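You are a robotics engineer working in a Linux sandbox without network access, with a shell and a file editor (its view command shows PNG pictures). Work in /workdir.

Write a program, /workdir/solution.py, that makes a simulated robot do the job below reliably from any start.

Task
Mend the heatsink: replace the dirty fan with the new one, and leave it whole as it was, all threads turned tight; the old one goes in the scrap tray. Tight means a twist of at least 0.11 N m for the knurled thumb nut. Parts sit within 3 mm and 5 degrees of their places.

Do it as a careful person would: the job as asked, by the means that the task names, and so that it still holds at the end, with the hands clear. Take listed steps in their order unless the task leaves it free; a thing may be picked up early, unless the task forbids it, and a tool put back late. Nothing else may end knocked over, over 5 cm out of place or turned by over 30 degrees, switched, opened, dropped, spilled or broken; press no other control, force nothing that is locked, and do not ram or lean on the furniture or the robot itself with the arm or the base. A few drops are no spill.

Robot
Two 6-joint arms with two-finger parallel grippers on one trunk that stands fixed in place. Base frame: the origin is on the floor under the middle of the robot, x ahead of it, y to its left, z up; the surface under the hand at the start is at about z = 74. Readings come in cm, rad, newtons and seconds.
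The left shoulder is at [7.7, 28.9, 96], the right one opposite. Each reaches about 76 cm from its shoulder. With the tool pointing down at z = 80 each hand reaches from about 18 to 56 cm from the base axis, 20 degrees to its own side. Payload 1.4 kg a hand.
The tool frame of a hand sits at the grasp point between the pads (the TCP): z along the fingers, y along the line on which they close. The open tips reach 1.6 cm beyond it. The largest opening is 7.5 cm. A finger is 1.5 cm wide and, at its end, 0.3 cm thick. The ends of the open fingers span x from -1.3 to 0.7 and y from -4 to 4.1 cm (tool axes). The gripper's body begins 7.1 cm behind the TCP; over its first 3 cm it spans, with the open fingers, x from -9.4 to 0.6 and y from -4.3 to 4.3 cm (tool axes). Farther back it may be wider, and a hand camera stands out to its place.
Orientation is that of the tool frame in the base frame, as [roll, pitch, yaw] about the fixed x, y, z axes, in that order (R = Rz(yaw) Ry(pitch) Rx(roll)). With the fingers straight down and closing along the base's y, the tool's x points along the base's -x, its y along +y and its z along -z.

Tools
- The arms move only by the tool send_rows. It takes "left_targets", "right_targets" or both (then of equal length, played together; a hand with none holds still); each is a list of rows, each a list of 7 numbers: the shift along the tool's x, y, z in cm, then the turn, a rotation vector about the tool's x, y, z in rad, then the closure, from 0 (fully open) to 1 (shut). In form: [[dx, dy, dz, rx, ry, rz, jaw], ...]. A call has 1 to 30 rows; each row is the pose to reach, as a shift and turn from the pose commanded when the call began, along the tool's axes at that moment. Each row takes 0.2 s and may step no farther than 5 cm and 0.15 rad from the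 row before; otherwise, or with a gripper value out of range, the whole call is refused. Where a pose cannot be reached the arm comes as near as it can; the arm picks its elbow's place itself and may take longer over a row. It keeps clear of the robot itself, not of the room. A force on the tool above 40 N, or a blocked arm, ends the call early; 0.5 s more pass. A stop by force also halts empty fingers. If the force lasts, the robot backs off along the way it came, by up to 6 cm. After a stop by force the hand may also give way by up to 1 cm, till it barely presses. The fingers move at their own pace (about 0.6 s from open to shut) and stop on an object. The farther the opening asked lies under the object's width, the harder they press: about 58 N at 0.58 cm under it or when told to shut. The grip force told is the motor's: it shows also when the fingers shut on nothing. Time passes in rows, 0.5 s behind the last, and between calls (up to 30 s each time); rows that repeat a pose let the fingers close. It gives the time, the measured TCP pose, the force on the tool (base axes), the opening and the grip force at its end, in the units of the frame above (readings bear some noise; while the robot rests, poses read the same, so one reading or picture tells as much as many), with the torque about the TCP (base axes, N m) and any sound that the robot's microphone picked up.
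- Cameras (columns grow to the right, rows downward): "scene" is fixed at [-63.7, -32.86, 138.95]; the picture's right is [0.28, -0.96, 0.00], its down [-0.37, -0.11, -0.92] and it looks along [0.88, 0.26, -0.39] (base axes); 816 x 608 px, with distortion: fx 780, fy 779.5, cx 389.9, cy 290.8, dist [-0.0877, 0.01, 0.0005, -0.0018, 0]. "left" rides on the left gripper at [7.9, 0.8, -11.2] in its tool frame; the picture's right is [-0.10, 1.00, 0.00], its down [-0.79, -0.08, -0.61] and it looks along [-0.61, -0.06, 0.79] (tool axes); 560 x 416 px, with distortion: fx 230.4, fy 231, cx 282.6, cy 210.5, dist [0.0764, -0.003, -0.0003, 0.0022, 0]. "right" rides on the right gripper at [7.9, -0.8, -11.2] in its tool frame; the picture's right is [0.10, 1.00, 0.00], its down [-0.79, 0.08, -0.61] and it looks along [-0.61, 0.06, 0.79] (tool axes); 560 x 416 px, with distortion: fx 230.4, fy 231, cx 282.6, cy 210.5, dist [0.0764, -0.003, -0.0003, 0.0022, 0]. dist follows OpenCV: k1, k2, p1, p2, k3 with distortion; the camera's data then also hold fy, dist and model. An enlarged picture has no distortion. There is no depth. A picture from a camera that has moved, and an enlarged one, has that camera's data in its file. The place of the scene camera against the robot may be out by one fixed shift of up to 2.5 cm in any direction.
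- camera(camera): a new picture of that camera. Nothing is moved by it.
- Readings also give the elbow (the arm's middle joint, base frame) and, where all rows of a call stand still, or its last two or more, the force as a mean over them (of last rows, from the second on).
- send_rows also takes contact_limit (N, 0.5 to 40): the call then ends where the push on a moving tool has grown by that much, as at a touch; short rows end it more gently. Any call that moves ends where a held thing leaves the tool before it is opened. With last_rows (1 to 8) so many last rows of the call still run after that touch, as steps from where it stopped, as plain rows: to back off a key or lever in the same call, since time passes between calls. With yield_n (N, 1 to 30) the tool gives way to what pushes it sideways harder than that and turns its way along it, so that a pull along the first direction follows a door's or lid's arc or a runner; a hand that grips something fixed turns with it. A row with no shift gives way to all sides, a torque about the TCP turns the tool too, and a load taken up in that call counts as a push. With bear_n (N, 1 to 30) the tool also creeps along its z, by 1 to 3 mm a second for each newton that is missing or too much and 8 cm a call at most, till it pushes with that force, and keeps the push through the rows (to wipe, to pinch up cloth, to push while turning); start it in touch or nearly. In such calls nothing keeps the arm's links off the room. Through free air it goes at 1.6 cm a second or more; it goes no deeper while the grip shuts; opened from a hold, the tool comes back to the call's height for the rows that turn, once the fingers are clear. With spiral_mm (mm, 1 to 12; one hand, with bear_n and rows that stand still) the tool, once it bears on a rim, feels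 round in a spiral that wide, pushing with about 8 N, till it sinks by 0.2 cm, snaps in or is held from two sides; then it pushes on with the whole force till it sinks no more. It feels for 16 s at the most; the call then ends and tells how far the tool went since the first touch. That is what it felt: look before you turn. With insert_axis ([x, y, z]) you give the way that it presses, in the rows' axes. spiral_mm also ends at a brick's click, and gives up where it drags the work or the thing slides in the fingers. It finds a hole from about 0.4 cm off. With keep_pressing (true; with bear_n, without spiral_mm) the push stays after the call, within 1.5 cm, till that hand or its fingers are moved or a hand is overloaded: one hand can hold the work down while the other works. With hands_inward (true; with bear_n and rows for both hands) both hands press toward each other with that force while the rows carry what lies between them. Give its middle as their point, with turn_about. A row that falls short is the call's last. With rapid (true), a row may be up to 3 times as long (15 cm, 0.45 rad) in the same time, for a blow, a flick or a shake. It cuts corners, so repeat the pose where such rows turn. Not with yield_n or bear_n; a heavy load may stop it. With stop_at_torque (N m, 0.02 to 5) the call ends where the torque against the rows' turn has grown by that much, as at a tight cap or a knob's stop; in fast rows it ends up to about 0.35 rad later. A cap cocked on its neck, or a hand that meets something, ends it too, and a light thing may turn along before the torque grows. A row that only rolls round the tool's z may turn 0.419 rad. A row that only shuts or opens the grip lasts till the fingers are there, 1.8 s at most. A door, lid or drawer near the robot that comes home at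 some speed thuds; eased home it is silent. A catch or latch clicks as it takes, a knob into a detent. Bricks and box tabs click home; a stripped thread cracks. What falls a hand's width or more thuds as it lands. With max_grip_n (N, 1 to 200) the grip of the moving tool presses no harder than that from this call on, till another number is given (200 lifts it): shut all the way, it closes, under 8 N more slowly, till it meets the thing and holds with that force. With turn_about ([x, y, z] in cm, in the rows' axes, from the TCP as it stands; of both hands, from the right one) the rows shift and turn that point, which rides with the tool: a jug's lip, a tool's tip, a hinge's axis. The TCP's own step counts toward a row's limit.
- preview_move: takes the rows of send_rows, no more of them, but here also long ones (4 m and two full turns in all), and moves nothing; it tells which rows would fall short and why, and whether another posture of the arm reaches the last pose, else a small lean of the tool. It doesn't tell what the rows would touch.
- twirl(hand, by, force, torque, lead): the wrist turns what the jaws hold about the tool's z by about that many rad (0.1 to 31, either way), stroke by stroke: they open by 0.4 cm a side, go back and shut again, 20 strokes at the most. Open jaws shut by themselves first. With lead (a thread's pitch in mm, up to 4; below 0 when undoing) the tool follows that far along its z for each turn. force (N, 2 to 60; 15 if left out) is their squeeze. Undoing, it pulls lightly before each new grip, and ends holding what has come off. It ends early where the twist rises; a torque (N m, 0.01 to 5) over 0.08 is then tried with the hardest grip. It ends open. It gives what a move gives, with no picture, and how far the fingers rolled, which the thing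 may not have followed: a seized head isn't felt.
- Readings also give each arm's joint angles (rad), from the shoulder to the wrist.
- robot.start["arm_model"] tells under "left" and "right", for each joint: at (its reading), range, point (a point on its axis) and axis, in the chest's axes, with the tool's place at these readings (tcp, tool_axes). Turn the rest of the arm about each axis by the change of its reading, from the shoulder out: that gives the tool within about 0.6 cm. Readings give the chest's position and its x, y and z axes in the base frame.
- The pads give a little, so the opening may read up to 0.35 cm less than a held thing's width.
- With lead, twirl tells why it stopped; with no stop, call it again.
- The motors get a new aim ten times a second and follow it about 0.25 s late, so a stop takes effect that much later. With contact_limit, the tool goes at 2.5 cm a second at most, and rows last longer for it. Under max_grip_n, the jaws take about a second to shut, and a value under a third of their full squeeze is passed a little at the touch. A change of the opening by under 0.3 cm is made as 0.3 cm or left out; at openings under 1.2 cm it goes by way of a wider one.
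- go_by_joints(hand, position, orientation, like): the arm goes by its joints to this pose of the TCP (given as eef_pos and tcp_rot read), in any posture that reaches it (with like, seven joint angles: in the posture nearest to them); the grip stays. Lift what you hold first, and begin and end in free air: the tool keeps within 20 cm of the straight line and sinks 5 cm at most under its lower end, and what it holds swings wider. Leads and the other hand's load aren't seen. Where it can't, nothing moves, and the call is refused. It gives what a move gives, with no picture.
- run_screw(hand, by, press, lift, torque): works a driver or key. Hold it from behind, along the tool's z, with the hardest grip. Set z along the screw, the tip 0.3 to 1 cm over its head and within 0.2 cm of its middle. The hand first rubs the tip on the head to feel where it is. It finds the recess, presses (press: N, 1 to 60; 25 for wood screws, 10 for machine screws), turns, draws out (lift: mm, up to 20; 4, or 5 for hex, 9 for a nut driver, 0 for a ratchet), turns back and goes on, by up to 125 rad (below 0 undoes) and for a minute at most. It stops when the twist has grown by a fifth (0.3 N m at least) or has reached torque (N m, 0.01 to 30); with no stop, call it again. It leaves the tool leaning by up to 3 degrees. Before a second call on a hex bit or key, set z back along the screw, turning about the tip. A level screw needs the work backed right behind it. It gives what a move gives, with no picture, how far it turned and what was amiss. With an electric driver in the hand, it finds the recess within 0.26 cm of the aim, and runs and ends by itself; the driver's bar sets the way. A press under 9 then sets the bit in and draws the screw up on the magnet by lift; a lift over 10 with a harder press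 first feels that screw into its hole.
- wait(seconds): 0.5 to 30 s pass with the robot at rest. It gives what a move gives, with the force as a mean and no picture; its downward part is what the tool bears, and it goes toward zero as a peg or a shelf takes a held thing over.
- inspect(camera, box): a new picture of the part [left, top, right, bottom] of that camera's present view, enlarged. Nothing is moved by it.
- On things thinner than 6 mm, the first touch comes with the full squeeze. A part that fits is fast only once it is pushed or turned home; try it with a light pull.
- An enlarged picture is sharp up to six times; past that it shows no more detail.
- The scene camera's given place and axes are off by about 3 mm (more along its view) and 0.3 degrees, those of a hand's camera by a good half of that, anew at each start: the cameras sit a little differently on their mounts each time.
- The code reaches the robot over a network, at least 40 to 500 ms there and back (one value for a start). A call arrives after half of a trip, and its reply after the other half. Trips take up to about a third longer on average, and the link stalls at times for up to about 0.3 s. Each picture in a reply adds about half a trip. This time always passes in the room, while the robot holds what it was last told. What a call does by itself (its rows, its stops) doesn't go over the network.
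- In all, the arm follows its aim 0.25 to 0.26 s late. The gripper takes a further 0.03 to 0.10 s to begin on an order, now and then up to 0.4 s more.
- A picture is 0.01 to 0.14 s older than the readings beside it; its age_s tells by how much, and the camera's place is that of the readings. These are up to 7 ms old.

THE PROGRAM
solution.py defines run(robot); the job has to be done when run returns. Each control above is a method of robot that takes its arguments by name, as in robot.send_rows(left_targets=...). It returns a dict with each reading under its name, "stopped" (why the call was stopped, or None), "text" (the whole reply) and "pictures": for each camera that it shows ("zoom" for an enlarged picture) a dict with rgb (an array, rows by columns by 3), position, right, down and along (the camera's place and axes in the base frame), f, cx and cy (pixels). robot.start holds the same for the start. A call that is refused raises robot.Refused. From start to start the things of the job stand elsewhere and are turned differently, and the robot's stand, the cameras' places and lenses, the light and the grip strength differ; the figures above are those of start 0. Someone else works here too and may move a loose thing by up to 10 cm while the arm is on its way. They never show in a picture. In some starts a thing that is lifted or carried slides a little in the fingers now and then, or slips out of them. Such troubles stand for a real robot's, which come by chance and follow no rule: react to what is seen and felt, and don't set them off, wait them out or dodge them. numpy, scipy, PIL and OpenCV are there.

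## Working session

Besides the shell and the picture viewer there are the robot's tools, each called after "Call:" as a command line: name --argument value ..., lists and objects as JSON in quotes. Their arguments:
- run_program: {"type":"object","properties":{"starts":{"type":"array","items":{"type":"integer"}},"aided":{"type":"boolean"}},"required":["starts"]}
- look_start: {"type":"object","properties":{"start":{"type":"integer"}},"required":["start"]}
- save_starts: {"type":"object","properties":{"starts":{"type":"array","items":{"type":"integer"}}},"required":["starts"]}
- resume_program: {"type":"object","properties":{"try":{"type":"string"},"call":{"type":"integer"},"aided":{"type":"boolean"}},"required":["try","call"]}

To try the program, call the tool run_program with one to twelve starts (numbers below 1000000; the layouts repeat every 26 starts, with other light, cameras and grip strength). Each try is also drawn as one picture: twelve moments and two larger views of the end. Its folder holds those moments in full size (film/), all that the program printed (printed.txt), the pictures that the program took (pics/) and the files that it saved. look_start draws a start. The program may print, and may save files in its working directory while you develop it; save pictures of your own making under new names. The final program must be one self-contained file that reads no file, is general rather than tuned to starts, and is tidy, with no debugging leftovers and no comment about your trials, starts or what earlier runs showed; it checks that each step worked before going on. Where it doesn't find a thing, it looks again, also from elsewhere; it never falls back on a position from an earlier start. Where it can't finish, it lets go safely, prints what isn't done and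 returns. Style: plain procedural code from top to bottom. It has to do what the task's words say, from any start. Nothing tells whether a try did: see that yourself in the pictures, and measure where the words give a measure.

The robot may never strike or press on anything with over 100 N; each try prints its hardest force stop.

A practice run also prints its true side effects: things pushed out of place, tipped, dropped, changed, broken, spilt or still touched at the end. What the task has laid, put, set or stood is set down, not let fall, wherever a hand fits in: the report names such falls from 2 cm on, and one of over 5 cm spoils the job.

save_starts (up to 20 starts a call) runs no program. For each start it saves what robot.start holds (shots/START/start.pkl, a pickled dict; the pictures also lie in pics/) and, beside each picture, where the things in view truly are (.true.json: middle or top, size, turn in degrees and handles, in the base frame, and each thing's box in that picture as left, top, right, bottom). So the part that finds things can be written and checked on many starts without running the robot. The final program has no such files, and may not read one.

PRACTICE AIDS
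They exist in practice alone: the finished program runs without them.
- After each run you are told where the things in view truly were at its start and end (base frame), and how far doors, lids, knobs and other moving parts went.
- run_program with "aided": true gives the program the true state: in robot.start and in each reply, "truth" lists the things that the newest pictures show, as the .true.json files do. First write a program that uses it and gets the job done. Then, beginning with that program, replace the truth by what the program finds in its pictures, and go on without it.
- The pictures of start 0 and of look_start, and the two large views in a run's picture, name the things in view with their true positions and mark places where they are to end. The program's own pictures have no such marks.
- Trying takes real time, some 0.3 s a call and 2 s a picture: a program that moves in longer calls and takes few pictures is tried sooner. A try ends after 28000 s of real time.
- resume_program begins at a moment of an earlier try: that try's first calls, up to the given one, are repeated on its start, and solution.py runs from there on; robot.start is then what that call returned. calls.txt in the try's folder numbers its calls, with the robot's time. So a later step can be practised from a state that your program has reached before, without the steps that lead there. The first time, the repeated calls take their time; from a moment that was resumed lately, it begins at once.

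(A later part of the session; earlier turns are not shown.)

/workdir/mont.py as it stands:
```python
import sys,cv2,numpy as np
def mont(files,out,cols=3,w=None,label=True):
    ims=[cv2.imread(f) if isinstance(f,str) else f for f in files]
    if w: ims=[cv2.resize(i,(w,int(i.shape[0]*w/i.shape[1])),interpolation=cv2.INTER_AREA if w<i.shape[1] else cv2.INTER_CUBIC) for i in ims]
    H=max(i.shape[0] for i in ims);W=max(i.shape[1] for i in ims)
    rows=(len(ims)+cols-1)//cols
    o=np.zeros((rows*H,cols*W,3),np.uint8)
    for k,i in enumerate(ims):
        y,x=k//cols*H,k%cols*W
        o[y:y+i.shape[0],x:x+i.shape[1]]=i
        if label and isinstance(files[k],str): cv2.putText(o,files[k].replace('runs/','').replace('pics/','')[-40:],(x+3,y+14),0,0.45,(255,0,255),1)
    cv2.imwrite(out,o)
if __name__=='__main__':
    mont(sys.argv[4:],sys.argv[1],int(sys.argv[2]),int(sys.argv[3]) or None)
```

Call:
run_program --starts '[3,29,10]' --aided true

```text
start 3: the program ran to its end; ended at 175 s after 145 calls; force stops 0; side effects: none; picture: runs/005_start3/film.png
truly, at the start (base frame, cm): new fan middle [22.9, -13.7, 75.2], turned 98.0 degrees; dust filter middle [41.7, -4.9, 82.6], turned -135.0 degrees; wire guard middle [41.7, -4.9, 83.4], turned -135.0 degrees; knurled thumb nut middle [41.7, -1.4, 84.1], turned -135.0 degrees; knurled thumb nut middle [41.7, -8.5, 84.1], turned -135.0 degrees; dirty fan middle [41.7, -4.9, 81.0], turned -135.0 degrees; cool scrap top [53.4, 9.6, 74.4], turned -135.0 degrees; ribbed parts rest middle [37.1, -23.0, 74.6], turned -135.0 degrees; copper heatsink middle [41.7, -4.9, 78.9], turned -135.0 degrees; brown parts box lid flap middle [24.0, -27.6, 74.1], turned to 0.0 degrees (shut 90.0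, open 0.0); scrap tray middle [53.4, 9.6, 75.7], turned -135.0 degrees; brown parts box lid middle [17.5, -34.1, 74.1], turned to 0.0 degrees (shut 90.0, open 0.0); brown parts box left lid wing middle [10.2, -26.4, 74.1], turned to 0.0 degrees (shut 90.0, open 0.0); brown parts box right lid wing middle [25.3, -41.4, 74.1], turned to 0.0 degrees (shut 90.0, open 0.0); leaflet middle [69.7, -30.3, 87.3], turned -130.0 degrees
truly, at the end (base frame, cm): new fan middle [22.9, -13.7, 75.2], turned 98.0 degrees; dust filter middle [41.7, -4.9, 82.6], turned -135.0 degrees; wire guard middle [41.7, -4.9, 83.4], turned -135.0 degrees; knurled thumb nut middle [41.7, -1.4, 84.1], turned -135.0 degrees; knurled thumb nut middle [41.7, -8.5, 84.1], turned -135.0 degrees; dirty fan middle [41.7, -4.9, 81.0], turned -135.0 degrees; cool scrap top [53.4, 9.6, 74.4], turned -135.0 degrees; ribbed parts rest middle [37.1, -23.0, 74.6], turned -135.0 degrees; copper heatsink middle [41.7, -4.9, 78.9], turned -135.0 degrees; brown parts box lid flap middle [24.0, -27.6, 74.1], turned to 0.0 degrees (shut 90.0, open 0.0); brown parts box lid middle [17.5, -34.1, 74.1], turned to 0.0 degrees (shut 90.0, open 0.0); brown parts box left lid wing middle [10.2, -26.4, 74.1], turned to 0.0 degrees (shut 90.0, open 0.0); brown parts box right lid wing middle [25.3, -41.4, 74.1], turned to 0.0 degrees (shut 90.0, open 0.0); scrap tray middle [53.4, 9.6, 75.7], turned -135.0 degrees; brown parts box back wall middle [10.7, -41.0, 74.1], turned to -0.0 degrees (shut 90.0, open 0.0); door middle [40.4, 75.8, 99.9], turned to 0.0 degrees (shut 0.0, open 100.0)
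truly, parts that move: brown parts box lid flap turns from 90 (shut) to 0 (open) degrees: 0 at the start, 0 to 0 on the way, 0 at the end; brown parts box lid turns from 90 (shut) to 0 (open) degrees: 0 at the start, 0 to 0 on the way, 0 at the end; brown parts box left lid wing turns from 90 (shut) to 0 (open) degrees: 0 at the start, 0 to 0 on the way, 0 at the end; brown parts box right lid wing turns from 90 (shut) to 0 (open) degrees: 0 at the start, 0 to 0 on the way, 0 at the end; door turns from 0 (shut) to 100 (open) degrees: 0 at the start, 0 to 0 on the way, 0 at the end; brown parts box back wall turns from 90 (shut) to 0 (open) degrees: -0 at the start, -0 to -0 on the way, -0 at the end
refused it found no way there; nothing moved

start 29: the program ran to its end; ended at 123 s after 145 calls; force stops 0; side effects: none; picture: runs/005_start29/film.png
truly, at the start (base frame, cm): new fan middle [22.9, -13.7, 75.2], turned 98.0 degrees; dust filter middle [41.7, -4.9, 82.6], turned -135.0 degrees; wire guard middle [41.7, -4.9, 83.4], turned -135.0 degrees; knurled thumb nut middle [41.7, -1.4, 84.1], turned -135.0 degrees; knurled thumb nut middle [41.7, -8.5, 84.1], turned -135.0 degrees; dirty fan middle [41.7, -4.9, 81.0], turned -135.0 degrees; cool scrap top [53.4, 9.6, 74.4], turned -135.0 degrees; copper heatsink middle [41.7, -4.9, 78.9], turned -135.0 degrees; ribbed parts rest middle [37.1, -23.0, 74.6], turned -135.0 degrees; brown parts box lid flap middle [24.0, -27.6, 74.1], turned to 0.0 degrees (shut 90.0, open 0.0); brown parts box lid middle [17.5, -34.1, 74.1], turned to 0.0 degrees (shut 90.0, open 0.0); scrap tray middle [53.4, 9.6, 75.7], turned -135.0 degrees; brown parts box right lid wing middle [25.3, -41.4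, 74.1], turned to 0.0 degrees (shut 90.0, open 0.0); brown parts box back wall middle [10.7, -41.0, 74.1], turned to -0.0 degrees (shut 90.0, open 0.0); brown parts box right back ear middle [18.9, -49.3, 74.1], turned to 0.0 degrees (shut 90.0, open 0.0); leaflet middle [69.7, -30.3, 87.3], turned -130.0 degrees
truly, at the end (base frame, cm): new fan middle [22.9, -13.7, 75.2], turned 98.0 degrees; dust filter middle [41.7, -4.9, 82.6], turned -135.0 degrees; wire guard middle [41.7, -4.9, 83.4], turned -135.0 degrees; knurled thumb nut middle [41.7, -1.4, 84.1], turned -135.0 degrees; knurled thumb nut middle [41.7, -8.5, 84.1], turned -135.0 degrees; dirty fan middle [41.7, -4.9, 81.0], turned -135.0 degrees; cool scrap top [53.4, 9.6, 74.4], turned -135.0 degrees; ribbed parts rest middle [37.1, -23.0, 74.6], turned -135.0 degrees; copper heatsink middle [41.7, -4.9, 78.9], turned -135.0 degrees; brown parts box lid flap middle [24.0, -27.6, 74.1], turned to 0.0 degrees (shut 90.0, open 0.0); brown parts box lid middle [17.5, -34.1, 74.1], turned to 0.0 degrees (shut 90.0, open 0.0); brown parts box right lid wing middle [25.3, -41.4, 74.1], turned to 0.0 degrees (shut 90.0, open 0.0); door lever middle [60.8, 55.4, 102.1], turned to -0.0 degrees (shut 0.0, open 40.0); scrap tray middle [53.4, 9.6, 75.7], turned -135.0 degrees; brown parts box back wall middle [10.7, -41.0, 74.1], turned to -0.0 degrees (shut 90.0, open 0.0); door middle [40.4, 75.8, 99.9], turned to 0.0 degrees (shut 0.0, open 100.0)
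truly, parts that move: brown parts box lid flap turns from 90 (shut) to 0 (open) degrees: 0 at the start, 0 to 0 on the way, 0 at the end; brown parts box lid turns from 90 (shut) to 0 (open) degrees: 0 at the start, 0 to 0 on the way, 0 at the end; brown parts box right lid wing turns from 90 (shut) to 0 (open) degrees: 0 at the start, 0 to 0 on the way, 0 at the end; brown parts box back wall turns from 90 (shut) to 0 (open) degrees: -0 at the start, -0 to -0 on the way, -0 at the end; brown parts box right back ear turns from 90 (shut) to 0 (open) degrees: 0 at the start, 0 to 0 on the way, 0 at the end; door lever turns from 0 (shut) to 40 (open) degrees: -0 at the start, -0 to -0 on the way, -0 at the end; door turns from 0 (shut) to 100 (open) degrees: 0 at the start, 0 to 0 on the way, 0 at the end
refused it found no way there; nothing moved

start 10: the program ran to its end; ended at 132 s after 148 calls; force stops 0; side effects: none; picture: runs/005_start10/film.png
truly, at the start (base frame, cm): new fan middle [30.5, 0.9, 75.2], turned 121.0 degrees; dust filter middle [45.3, 5.7, 82.6], turned -135.0 degrees; wire guard middle [45.3, 5.7, 83.4], turned -135.0 degrees; knurled thumb nut middle [45.3, 9.2, 84.1], turned -135.0 degrees; knurled thumb nut middle [45.3, 2.1, 84.1], turned -135.0 degrees; dirty fan middle [45.3, 5.7, 81.0], turned -135.0 degrees; cool scrap top [56.9, 20.2, 74.4], turned -135.0 degrees; brown parts box lid flap middle [27.6, -17.0, 74.1], turned to 0.0 degrees (shut 90.0, open 0.0); ribbed parts rest middle [40.7, -12.4, 74.6], turned -135.0 degrees; brown parts box left lid wing middle [13.7, -15.8, 74.1], turned to 0.0 degrees (shut 90.0, open 0.0); copper heatsink middle [45.3, 5.7, 78.9], turned -135.0 degrees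; brown parts box lid middle [21.0, -23.5, 74.1], turned to 0.0 degrees (shut 90.0, open 0.0); brown parts box right lid wing middle [28.8, -30.8, 74.1], turned to 0.0 degrees (shut 90.0, open 0.0); brown parts box back wall middle [14.2, -30.4, 74.1], turned to -0.0 degrees (shut 90.0, open 0.0); scrap tray middle [56.9, 20.2, 75.7], turned -135.0 degrees; brown parts box right back ear middle [22.4, -38.7, 74.1], turned to 0.0 degrees (shut 90.0, open 0.0)
truly, at the end (base frame, cm): new fan middle [30.5, 0.9, 75.2], turned 121.0 degrees; dust filter middle [45.3, 5.7, 82.6], turned -135.0 degrees; wire guard middle [45.3, 5.7, 83.4], turned -135.0 degrees; knurled thumb nut middle [45.3, 9.2, 84.1], turned -135.0 degrees; knurled thumb nut middle [45.3, 2.1, 84.1], turned -135.0 degrees; dirty fan middle [45.3, 5.7, 81.0], turned -135.0 degrees; cool scrap top [56.9, 20.2, 74.4], turned -135.0 degrees; copper heatsink middle [45.3, 5.7, 78.9], turned -135.0 degrees; brown parts box right lid wing middle [28.8, -30.8, 74.1], turned to 0.0 degrees (shut 90.0, open 0.0); brown parts box right back ear middle [22.4, -38.7, 74.1], turned to 0.0 degrees (shut 90.0, open 0.0); scrap tray middle [56.9, 20.2, 75.7], turned -135.0 degrees; brown parts box lid middle [21.0, -23.5, 74.1], turned to 0.0 degrees (shut 90.0, open 0.0); brown parts box back wall middle [14.2, -30.4, 74.1], turned to -0.0 degrees (shut 90.0, open 0.0); leaflet middle [30.7, -61.1, 87.3], turned -135.0 degrees; brown parts box lid flap middle [27.6, -17.0, 74.1], turned to 0.0 degrees (shut 90.0, open 0.0); brown parts box right side middle [15.2, -45.9, 74.1], turned to 0.0 degrees (shut 90.0, open 0.0)
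truly, parts that move: brown parts box lid flap turns from 90 (shut) to 0 (open) degrees: 0 at the start, 0 to 0 on the way, 0 at the end; brown parts box left lid wing turns from 90 (shut) to 0 (open) degrees: 0 at the start, 0 to 0 on the way, 0 at the end; brown parts box lid turns from 90 (shut) to 0 (open) degrees: 0 at the start, 0 to 0 on the way, 0 at the end; brown parts box right lid wing turns from 90 (shut) to 0 (open) degrees: 0 at the start, 0 to 0 on the way, 0 at the end; brown parts box back wall turns from 90 (shut) to 0 (open) degrees: -0 at the start, -0 to -0 on the way, -0 at the end; brown parts box right back ear turns from 90 (shut) to 0 (open) degrees: 0 at the start, 0 to 0 on the way, 0 at the end; brown parts box right side turns from 90 (shut) to 0 (open) degrees: 0 at the start, 0 to 0 on the way, 0 at the end
refused it found no way there; nothing moved
refused it found no way there; nothing moved
refused it found no way there; nothing moved
refused it found no way there; nothing moved
```

```bash
cd /workdir; ls runs/005_start3; python3 mont.py m1.png 6 330 $(ls runs/005_start29/pics/*zoom.png | head -30)
```

```text
calls.txt
film
film.png
log.pkl
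pics
printed.txt
solution.py
```

View /workdir/m1.png

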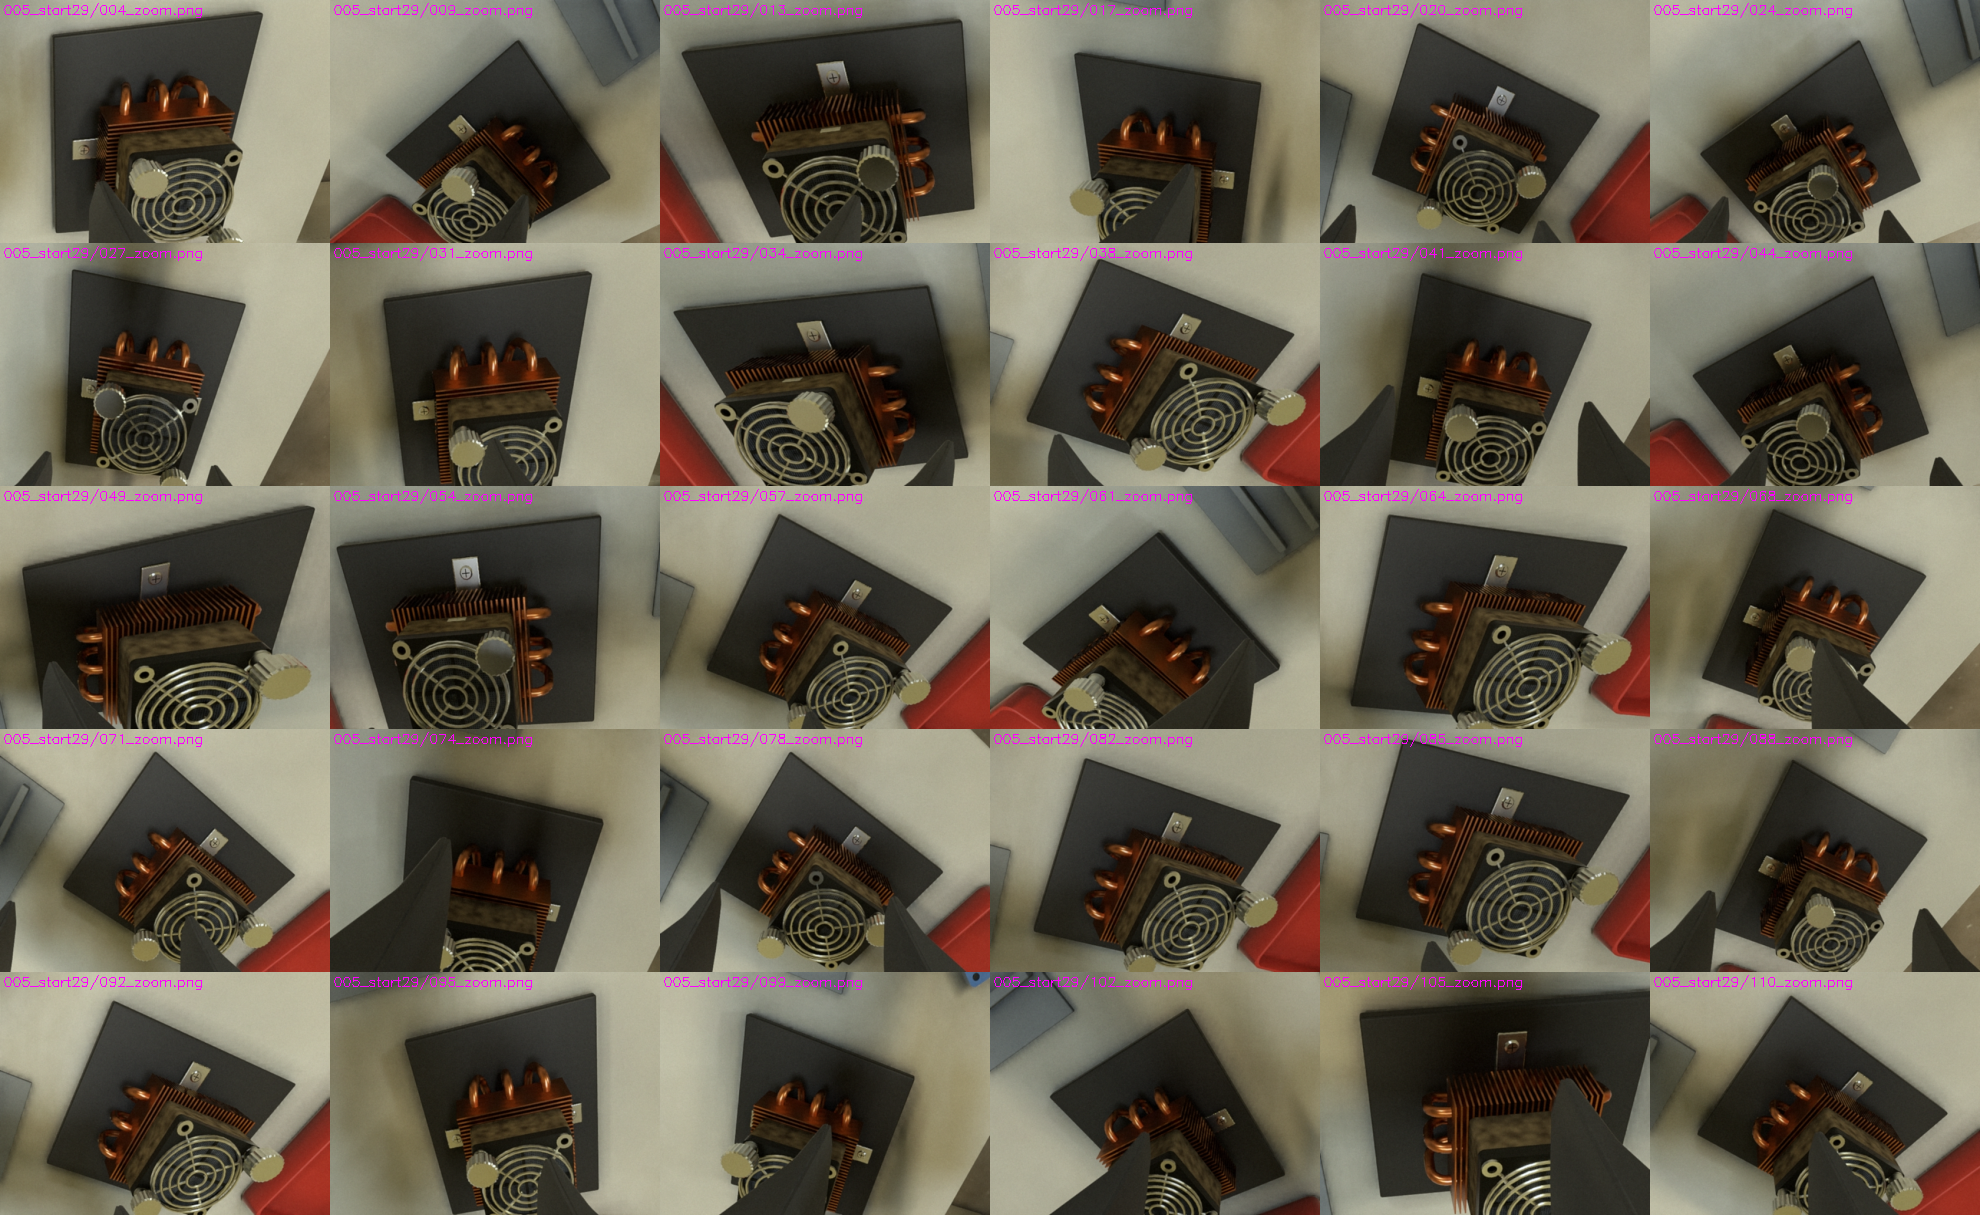

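```bash
cd /workdir; cat > vis.py <<'E'
import numpy as np, cv2
from scipy.spatial.transform import Rotation as Rot

def pose(R=np.eye(3), p=(0,0,0)):
    T=np.eye(4); T[:3,:3]=R; T[:3,3]=p; return T
def inv(T): return pose(T[:3,:3].T, -T[:3,:3].T@T[:3,3])
def rz(d): return Rot.from_euler('z',d,degrees=True).as_matrix()
def rotv(v): return Rot.from_rotvec(v).as_matrix()
def logr(R): return Rot.from_matrix(R).as_rotvec()
def app(T,X): return np.asarray(X)@T[:3,:3].T+T[:3,3]
def campose(p):
    R=np.c_[p['right'],p['down'],p['along']]; u,_,v=np.linalg.svd(R); return pose(u@v,p['position'])
def tcp(r,h): return pose(Rot.from_euler('xyz',r[h+'_tcp_rot']).as_matrix(), r[h+'_eef_pos'])
def project(pic,X):
    z=np.maximum(X[...,2],0.5); x=X[...,0]/z; y=X[...,1]/z
    if 'dist' in pic:
        k1,k2,p1,p2,_=pic['dist']; r=x*x+y*y; k=1+k1*r+k2*r*r
        x,y=x*k+2*p1*x*y+p2*(r+2*x*x), y*k+p1*(r+2*y*y)+2*p2*x*y
    return np.stack([pic['cx']+pic['f']*x+OFF[0], pic['cy']+pic.get('fy',pic['f'])*y+OFF[1]],-1)
OFF=[-0.5,-0.5]
def samp(img,uv):
    return cv2.remap(img,uv[...,0].astype(np.float32),uv[...,1].astype(np.float32),cv2.INTER_LINEAR,borderMode=cv2.BORDER_REPLICATE)
def line(a,b,out,pol,n):
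    a,b=np.array(a,float),np.array(b,float); s=(np.arange(n)[:,None]+.5)/n
    return np.c_[a+(b-a)*s, np.tile((b-a)/np.linalg.norm(b-a),(n,1)), np.tile(out,(n,1)), np.full(n,pol)]
def circle(c,r,pol,n):
    a=np.arange(n)*2*np.pi/n; o=np.c_[np.cos(a),np.sin(a),0*a]
    return np.c_[np.array(c)+r*o, -o[:,1],o[:,0],0*a, o, np.full(n,pol)]
def hidden(P,eye,boxes):
    h=np.zeros(len(P),bool); d=eye-P; d=np.where(abs(d)<1e-9,1e-9,d)
    for lo,hi in boxes:
        a=(np.array(lo)-P)/d; b=(np.array(hi)-P)/d
        t0=np.minimum(a,b).max(1); t1=np.maximum(a,b).min(1)
        h|=(t1>np.maximum(t0,0.003))&(t0<1)
    return h
def image_edges(pic,T,E):
    uv=project(pic,app(T,E[:,:3])); t=project(pic,app(T,E[:,:3]+.01*E[:,3:6]))-uv; o=project(pic,app(T,E[:,:3]+.01*E[:,6:9]))-uv
    t/=np.linalg.norm(t,axis=1)[:,None]+1e-12; n=np.c_[-t[:,1],t[:,0]]; n*=np.where((n*o).sum(1)<0,-1,1)[:,None]
    h,w=pic['rgb'].shape[:2]
    ok=(uv[:,0]>3)&(uv[:,0]<w-4)&(uv[:,1]>3)&(uv[:,1]<h-4)&(app(T,E[:,:3])[:,2]>1)
    return uv,n,ok
def gray(pic): return pic['rgb'].astype(np.float32).mean(2)
def seek(img,uv,n,pol,R,thr):
    s=np.arange(-R-1,R+1.01,.5); t=np.c_[-n[:,1],n[:,0]]
    pr=sum(samp(img,uv[:,None]+n[:,None]*s[None,:,None]+k*t[:,None]) for k in (-1,0,1))/3
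    g=(pr[:,2:]-pr[:,:-2]); s=s[1:-1]
    g=np.where(pol[:,None]==0,abs(g),g*pol[:,None])
    pk=(g[:,1:-1]>=g[:,:-2])&(g[:,1:-1]>g[:,2:])
    sc=np.where(pk,g[:,1:-1],0)*np.exp(-.5*(s[1:-1]/(R+.5))**2)
    i=sc.argmax(1)+1; k=np.arange(len(i)); a,b,c=g[k,i-1],g[k,i],g[k,i+1]
    d=s[i]+.25*(a-c)/np.minimum(a-2*b+c,-1e-6)
    return d,(sc.max(1)>0)&(b>thr),b
def nudge(T,x): return T@pose(rotv(x[3:]),x[:3])
def jac(pic,T,P,n):
    uv=project(pic,app(T,P))
    return np.stack([((project(pic,app(nudge(T,e*1e-4),P))-uv)*n).sum(1)/1e-4 for e in np.eye(6)],1)
def coarse(pic,T,model,R,turns=(-6,-3,0,3,6),scales=(.95,1,1.05)):
    img=cv2.GaussianBlur(gray(pic),(0,0),2.5); gx,gy=cv2.Sobel(img,5,1,0)/8,cv2.Sobel(img,5,0,1)/8
    E=model(inv(T)[:3,3]); uv,n,ok=image_edges(pic,T,E); uv,n,E=uv[ok],n[ok],E[ok]
    s=np.arange(-R,R+1,3.); S=np.stack(np.meshgrid(s,s),-1).reshape(-1,1,2); c=uv.mean(0); best=(-1e9,)
    for a in turns:
        M=rz(a)[:2,:2]; m=n@M.T
        for k in scales:
            q=(uv-c)@M.T*k+c; g=samp(gx,q+S)*m[:,0]+samp(gy,q+S)*m[:,1]
            g=np.where(E[:,9]==0,abs(g),g*E[:,9]); sc=np.clip(g,-3,8).mean(1); i=sc.argmax()
            if sc[i]>best[0]: best=(sc[i],q+S[i])
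    for _ in range(4):
        r=(best[1]-project(pic,app(T,E[:,:3]))).T.ravel()
        J=np.vstack([jac(pic,T,E[:,:3],np.tile(e,(len(E),1))) for e in np.eye(2)])
        T=nudge(T,np.linalg.solve(J.T@J+np.diag([10,10,10,1e5,1e5,1e3]),J.T@r))
    return T
def refine(pic,T,model,ranges=(10,7,5,3,2,2,1.5),thr=6,prior=(1,1,1,.1,.1,.1)):
    img=cv2.GaussianBlur(gray(pic),(0,0),.8); T0=T; W=np.diag(1/np.array(prior)**2)
    for R in ranges:
        E=model(inv(T)[:3,3]); uv,n,ok=image_edges(pic,T,E); uv,n,E=uv[ok],n[ok],E[ok]
        d,ok,g=seek(img,uv,n,E[:,9],R,thr); J=jac(pic,T,E[:,:3],n)
        D=inv(T)@T0; x0=np.r_[D[:3,3],logr(D[:3,:3])]; x=np.zeros(6)
        for c in (R,R*.7,R*.5,R*.4):
            w=ok/(1+((d-J@x)/c*2)**2)**2
            H=(J.T*w)@J+W; x=np.linalg.solve(H,(J.T*w)@d+W@x0)
        T=nudge(T,x); r=d-J@x
    inl=ok&(abs(r)<.8)
    return T,dict(frac=inl.mean(),n=inl.sum(),rms=np.sqrt((r[inl]**2).mean()),H=H,E=E,inl=inl,q=uv+n*d[:,None],nrm=n,r=r)
def draw(pic,T,E,k=2,col=(0,255,0),o=None):
    if o is None: o=cv2.resize(pic['rgb'][:,:,::-1],None,fx=k,fy=k,interpolation=cv2.INTER_CUBIC)
    for u in project(pic,app(T,E[:,:3])):
        if abs(u).max()<5000: cv2.circle(o,tuple(int(v*16) for v in (u+.5)*k-.5),12,col,-1,cv2.LINE_AA,4)
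    return o
def plate(eye,h=.5,a=8,b=6.5,z0=0.):
    E=[]
    for o,t,d,l in (((1,0,0),(0,1,0),a,b),((-1,0,0),(0,1,0),a,b),((0,1,0),(1,0,0),b,a),((0,-1,0),(1,0,0),b,a)):
        o,t=np.array(o),np.array(t); c=o*d+[0,0,z0 if eye@o>d else h]
        E.append(line(c-t*(l-.4),c+t*(l-.4),o,1,50))
    E=np.vstack(E)
    return E[~hidden(E[:,:3],eye,[((-4.2,-4,1),(4.2,4,6)),((-3.5,-3.5,1),(3.5,3.5,11.3))])]
def truth_pose(t):
    c=np.array(t['centre']); k=5/2**.5
    return pose(rz(-135),[round((c[0]-38.184)/k)*k+38.184,round((c[1]+1.414)/k)*k-1.414,74])
E
cat > cal1.py <<'E'
from vis import *
import pickle,sys
from mont import mont
np.set_printoptions(precision=2,suppress=True,linewidth=200)
for s in (3,29,10):
    L=pickle.load(open(f'runs/005_start{s}/log.pkl','rb'))
    H=truth_pose([t for t in L[0]['truth'] if t['name']=='copper heatsink'][0]); out=[];ims=[]
    for e in L[1:]:
        pic=e['zoom']['pictures']['zoom']; C=campose(pic); T=inv(C)@H
        T=coarse(pic,T,plate,66); T,q=refine(pic,T,plate)
        Tr=tcp(e['wait'],e['hand']); Tt=H@inv(T)@inv(C)@Tr
        out.append((T,q,Tr,Tt,C))
        if len(out)<16: print(s,'%.2f %.2f'%(q['frac'],q['rms']),Tt[:3,3]-Tr[:3,3],np.degrees(logr(Tt[:3,:3]@Tr[:3,:3].T)),np.array(e['wait'][e['hand']+'_joint angles']),Tr[:3,3]-e['cmd'][0])
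        ims.append(draw(pic,T,q['E'][q['inl']],1))
    pickle.dump(out,open(f'cal{s}.pkl','wb'))
    if s==29: mont(ims[:12],'m1.png',4,480)
E
python3 cal1.py
```

```text
3 0.92 0.23 [-0.37 -0.07 -0.72] [ 0.15  0.23 -2.17] [ 0.36  0.67  0.    1.06  1.39  1.61 -0.25] [0.01 0.24 0.21]
3 0.95 0.05 [ 0.17 -0.54 -0.59] [-1.04  1.07 -2.17] [ 0.72  0.36  0.    1.74  1.01  1.53 -1.02] [ 0.01 -0.02  0.2 ]
3 1.00 0.13 [ 0.32 -0.4  -0.55] [-0.48  1.15 -2.1 ] [ 0.65  0.58  0.    1.36  1.31  1.57 -1.56] [-0.07  0.18  0.16]
3 0.93 0.16 [ 0.28 -0.67 -0.69] [-1.26  0.57 -2.31] [ 0.8   0.56  0.    1.36  1.27  1.53 -0.1 ] [ 0.01 -0.17 -0.27]
3 1.00 0.08 [ 0.12 -0.55 -0.49] [-0.47  1.32 -2.14] [0.6  0.67 0.   1.05 1.45 1.63 1.05] [-0.03  0.17  0.12]
3 1.00 0.13 [ 0.32 -0.6  -0.6 ] [-0.97  1.53 -2.24] [ 0.63  0.63  0.    1.29  1.14  1.57 -1.1 ] [ 0.06 -0.23 -0.14]
3 1.00 0.16 [ 0.2  -0.69 -0.55] [ 0.03  1.41 -2.01] [ 0.62  0.82  0.    0.93  1.36  1.59 -0.26] [-0.06  0.21  0.05]
3 1.00 0.13 [ 0.03 -0.5  -0.52] [-0.04  1.34 -2.03] [ 0.44  0.53  0.    1.33  1.22  1.6  -0.15] [-0.02 -0.04 -0.16]
3 0.75 0.33 [-0.33 -0.59 -1.07] [ 0.31 -0.23 -2.57] [ 0.66  0.25  0.    1.78  1.21  1.6  -1.56] [-0.02 -0.   -0.12]
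3 1.00 0.06 [ 0.14 -0.32 -0.37] [-0.16  1.37 -2.08] [0.35 0.33 0.   1.68 1.23 1.56 0.9 ] [ 0.02 -0.01  0.01]
3 0.88 0.13 [ 0.36 -0.54 -0.44] [-0.67  1.07 -2.31] [ 0.57  0.7   0.    1.17  1.35  1.54 -0.44] [ 0.11 -0.13  0.16]
3 1.00 0.07 [ 0.23 -0.68 -0.63] [-0.57  1.5  -2.21] [ 0.65  0.5   0.    1.49  1.08  1.55 -1.2 ] [ 0.07 -0.04 -0.2 ]
3 0.88 0.23 [ 0.09 -0.62 -0.63] [-0.44  0.89 -2.11] [0.64 0.33 0.   1.83 1.1  1.57 1.74] [-0.08  0.14  0.28]
3 1.00 0.11 [ 0.29 -0.66 -0.7 ] [-0.52  1.57 -2.18] [ 0.67  0.43  0.    1.46  1.12  1.57 -1.51] [ 0.03 -0.25  0.11]
3 0.97 0.07 [ 0.02 -0.45 -0.47] [-0.27  1.81 -1.95] [0.52 0.27 0.   1.66 1.15 1.65 0.97] [ 0.01  0.16 -0.18]
29 0.89 0.20 [ 0.59  0.07 -1.54] [ 1.03  2.85 -1.64] [ 0.35  0.67  0.    1.07  1.38  1.61 -0.26] [0.11 0.21 0.13]
29 0.94 0.13 [-0.08 -0.3  -0.72] [-1.43  1.43 -2.12] [ 0.72  0.35  0.    1.74  1.01  1.53 -1.01] [ 0.09 -0.    0.28]
29 1.00 0.10 [ 0.03 -0.33 -0.68] [-0.77  1.54 -2.04] [ 0.65  0.58  0.    1.36  1.31  1.56 -1.57] [-0.07  0.13  0.12]
29 0.96 0.15 [ 0.23 -0.44 -0.8 ] [-0.84  0.93 -2.25] [ 0.8   0.56  0.    1.36  1.27  1.53 -0.1 ] [ 0.03 -0.25 -0.23]
29 1.00 0.09 [ 0.35 -0.41 -0.67] [-0.19  1.22 -2.02] [0.6  0.67 0.   1.05 1.45 1.63 1.05] [-0.03  0.15  0.13]
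29 0.99 0.20 [ 0.09 -0.39 -0.77] [-1.16  1.99 -2.13] [ 0.63  0.64  0.    1.28  1.15  1.57 -1.1 ] [ 0.05 -0.25 -0.16]
29 1.00 0.17 [ 0.2  -0.4  -0.74] [ 0.33  1.77 -1.93] [ 0.62  0.82  0.    0.94  1.36  1.59 -0.26] [-0.08  0.22  0.14]
29 1.00 0.14 [ 0.09 -0.26 -0.7 ] [ 0.35  1.63 -1.96] [ 0.44  0.53  0.    1.32  1.23  1.6  -0.15] [-0.05 -0.   -0.12]
29 0.78 0.18 [-0.06 -0.39 -0.63] [-1.01  1.39 -2.33] [ 0.66  0.24  0.    1.79  1.21  1.6  -1.57] [-0.04 -0.05 -0.13]
29 1.00 0.07 [ 0.37 -0.25 -0.56] [ 0.18  1.18 -1.98] [0.35 0.33 0.   1.68 1.23 1.56 0.9 ] [ 0.02  0.01 -0.01]
29 0.90 0.18 [ 0.26 -0.34 -0.68] [-0.25  1.38 -2.25] [ 0.57  0.7   0.    1.17  1.35  1.55 -0.44] [ 0.14 -0.07  0.13]
29 1.00 0.09 [ 0.03 -0.48 -0.79] [-0.81  1.89 -2.12] [ 0.66  0.5   0.    1.49  1.08  1.55 -1.2 ] [ 0.08 -0.02 -0.15]
29 0.47 0.34 [-3.64 -4.02  2.88] [ 4.71 -1.33 -0.77] [0.64 0.33 0.   1.83 1.1  1.57 1.74] [-0.02  0.18  0.31]
29 1.00 0.12 [ 0.02 -0.54 -0.88] [-0.75  1.94 -2.07] [ 0.67  0.43  0.    1.46  1.12  1.56 -1.51] [-0.06 -0.23  0.05]
29 0.95 0.09 [ 0.31 -0.41 -0.61] [ 0.16  1.8  -1.84] [0.52 0.27 0.   1.66 1.15 1.65 0.96] [ 0.05  0.18 -0.1 ]
10 0.81 0.29 [-0.31 -0.41 -0.64] [ 1.77 -2.   -0.35] [ 0.29  0.83  0.    0.8   1.49  1.54 -0.32] [-0.04  0.    0.09]
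10 1.00 0.09 [ 0.26 -0.14 -0.1 ] [ 1.07 -2.18 -0.6 ] [ 0.68  0.5   0.    1.54  1.13  1.6  -1.06] [-0.02 -0.13  0.32]
10 0.74 0.24 [-1.12  1.17 -1.73] [-4.12 -7.34 -0.5 ] [ 0.54  0.61  0.    1.3   1.27  1.46 -1.68] [0.07 0.   0.08]
10 0.89 0.18 [ 0.   -0.22 -0.54] [ 1.37 -2.87 -0.52] [ 0.73  0.64  0.    1.22  1.32  1.54 -0.17] [-0.   -0.04  0.05]
10 1.00 0.06 [-0.26 -0.18 -0.52] [ 1.55 -2.   -0.5 ] [0.39 0.87 0.   0.77 1.53 1.49 1.08] [0.09 0.14 0.08]
10 1.00 0.06 [-0.13 -0.25 -0.45] [ 1.62 -1.42 -0.39] [0.5  0.72 0.   0.98 1.4  1.5  0.95] [-0.03 -0.09 -0.21]
10 0.95 0.07 [ 0.2  -0.01 -0.11] [ 0.84 -2.1  -0.36] [ 0.61  0.82  0.    0.98  1.33  1.65 -1.12] [-0.12  0.13  0.24]
10 1.00 0.10 [-0.01 -0.13 -0.29] [ 1.39 -1.92 -0.58] [ 0.56  1.    0.    0.6   1.5   1.58 -0.32] [ 0.17 -0.01  0.18]
10 0.72 0.26 [-0.4  -0.39 -0.8 ] [ 1.55 -2.47 -0.14] [ 0.39  0.67  0.    1.1   1.31  1.6  -0.2 ] [ 0.03 -0.04 -0.11]
10 0.74 0.14 [-0.08 -0.26 -0.38] [ 1.97 -1.22 -0.96] [0.28 0.45 0.   1.52 1.27 1.52 0.82] [-0.15  0.05 -0.14]
10 0.87 0.14 [ 0.26 -0.02 -0.32] [ 1.35 -1.98 -0.6 ] [ 0.5   0.82  0.    0.96  1.43  1.51 -0.51] [0.1  0.09 0.14]
10 0.85 0.24 [ 0.45  0.22 -0.45] [ 0.46 -1.33 -0.42] [ 0.45  0.3   0.    1.66  1.11  1.5  -1.  ] [ 0.05 -0.06 -0.16]
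10 1.00 0.06 [ 0.2  -0.15 -0.09] [ 0.98 -2.25 -0.43] [ 0.63  0.66  0.    1.24  1.23  1.65 -1.23] [-0.   -0.03  0.13]
10 1.00 0.12 [ 0.16 -0.11 -0.05] [ 0.6  -2.39 -0.37] [ 0.66  0.66  0.    1.15  1.32  1.7  -1.52] [ 0.01 -0.02 -0.28]
10 0.96 0.13 [-0.11 -0.28 -0.32] [ 1.87 -1.15 -0.46] [0.42 0.35 0.   1.56 1.13 1.58 0.87] [-0.05 -0.05 -0.17]
```

View /workdir/m1.png

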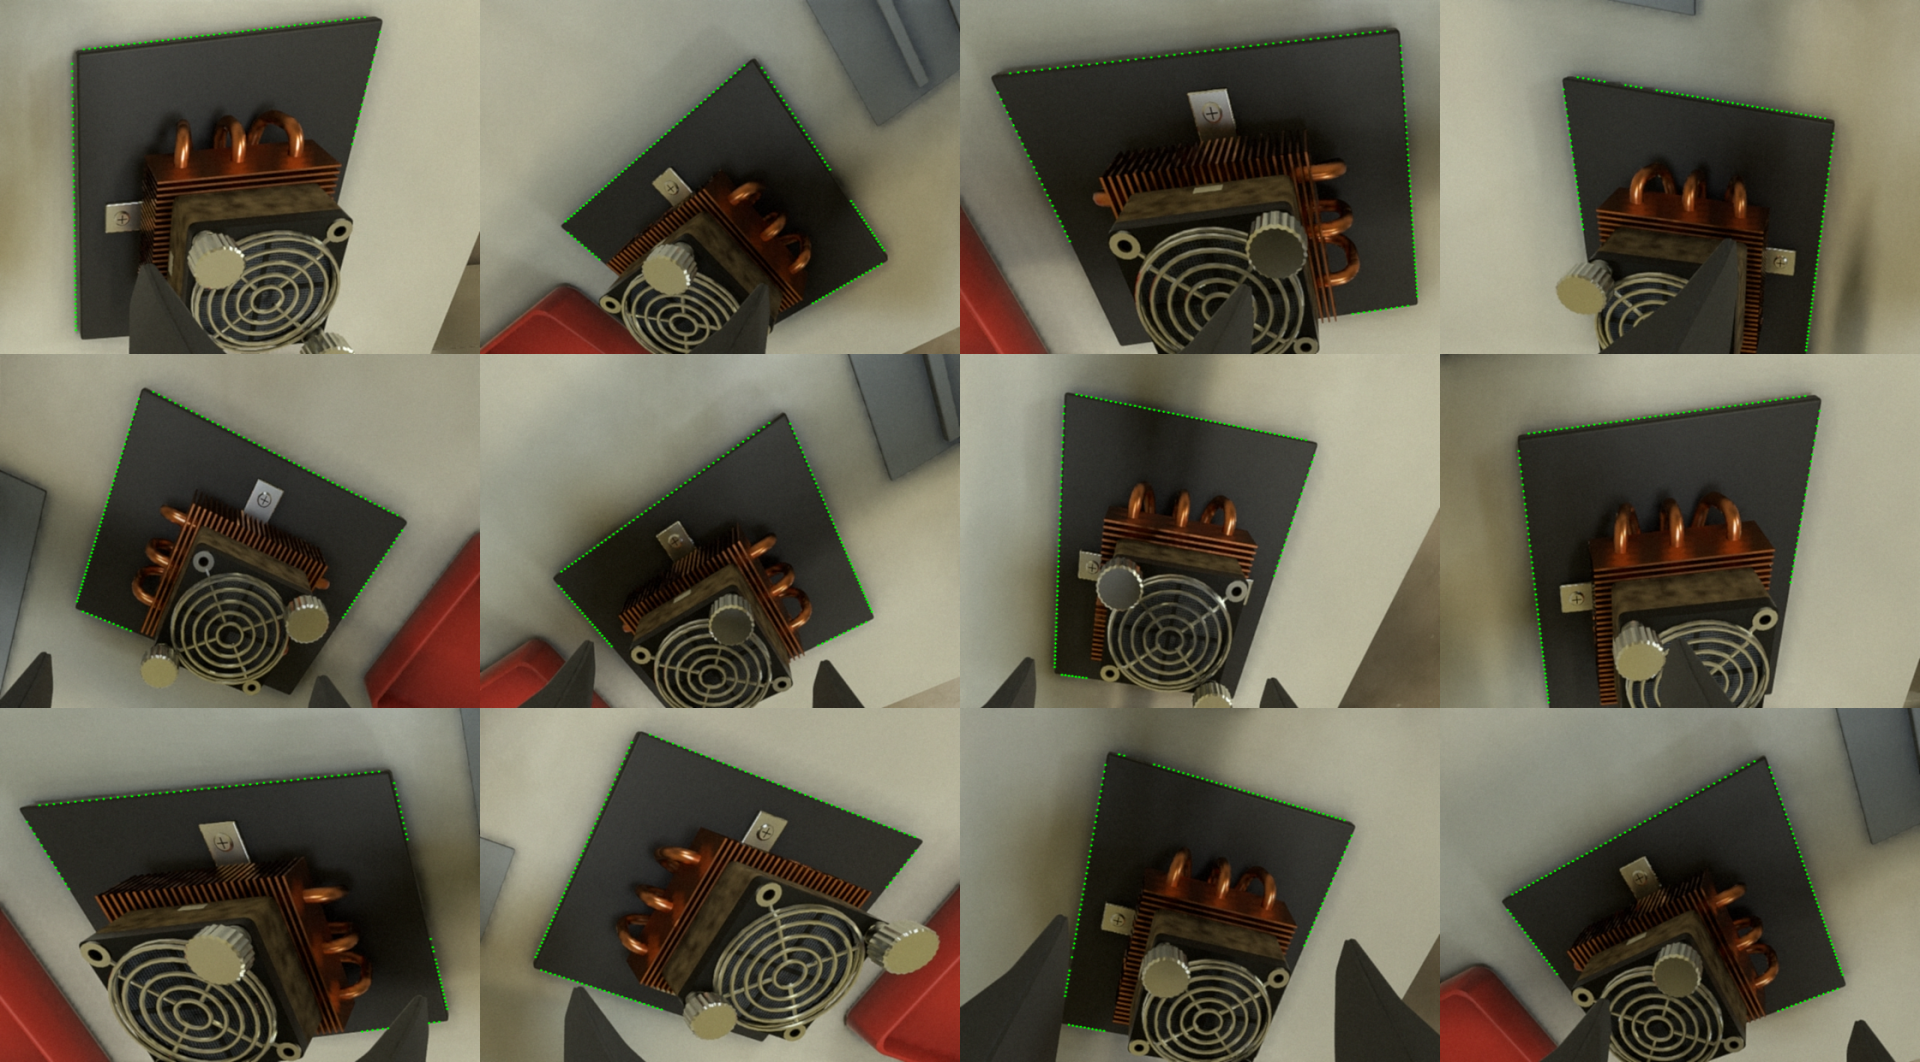

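```bash
cd /workdir; cat > look1.py <<'E'
from vis import *
import pickle
from mont import mont
L=pickle.load(open('runs/005_start29/log.pkl','rb')); C=pickle.load(open('cal29.pkl','rb'))
ims=[]
for i in (4,6,9,19):
    pic=L[i+1]['zoom']['pictures']['zoom']; T=C[i][0]
    E=np.vstack([circle((0,0,9.7),r,0,60) for r in (.6,1.15,1.7,2.25,2.8)]+[circle((x,y,9.1),.45,0,16) for x in(-2.5,2.5) for y in (-2.5,2.5)]+[circle((x,-x,11.1),.9,0,30) for x in(-2.5,2.5)])
    o=draw(pic,T,E,3); c=(project(pic,app(T,[0,0,9]))*3).astype(int)
    y=min(max(c[1]-330,0),o.shape[0]-660); x=min(max(c[0]-400,0),o.shape[1]-800); ims.append(o[y:y+660,x:x+800])
mont(ims,'m1.png',2)
E
python3 look1.py
```

```text
(no output)
```

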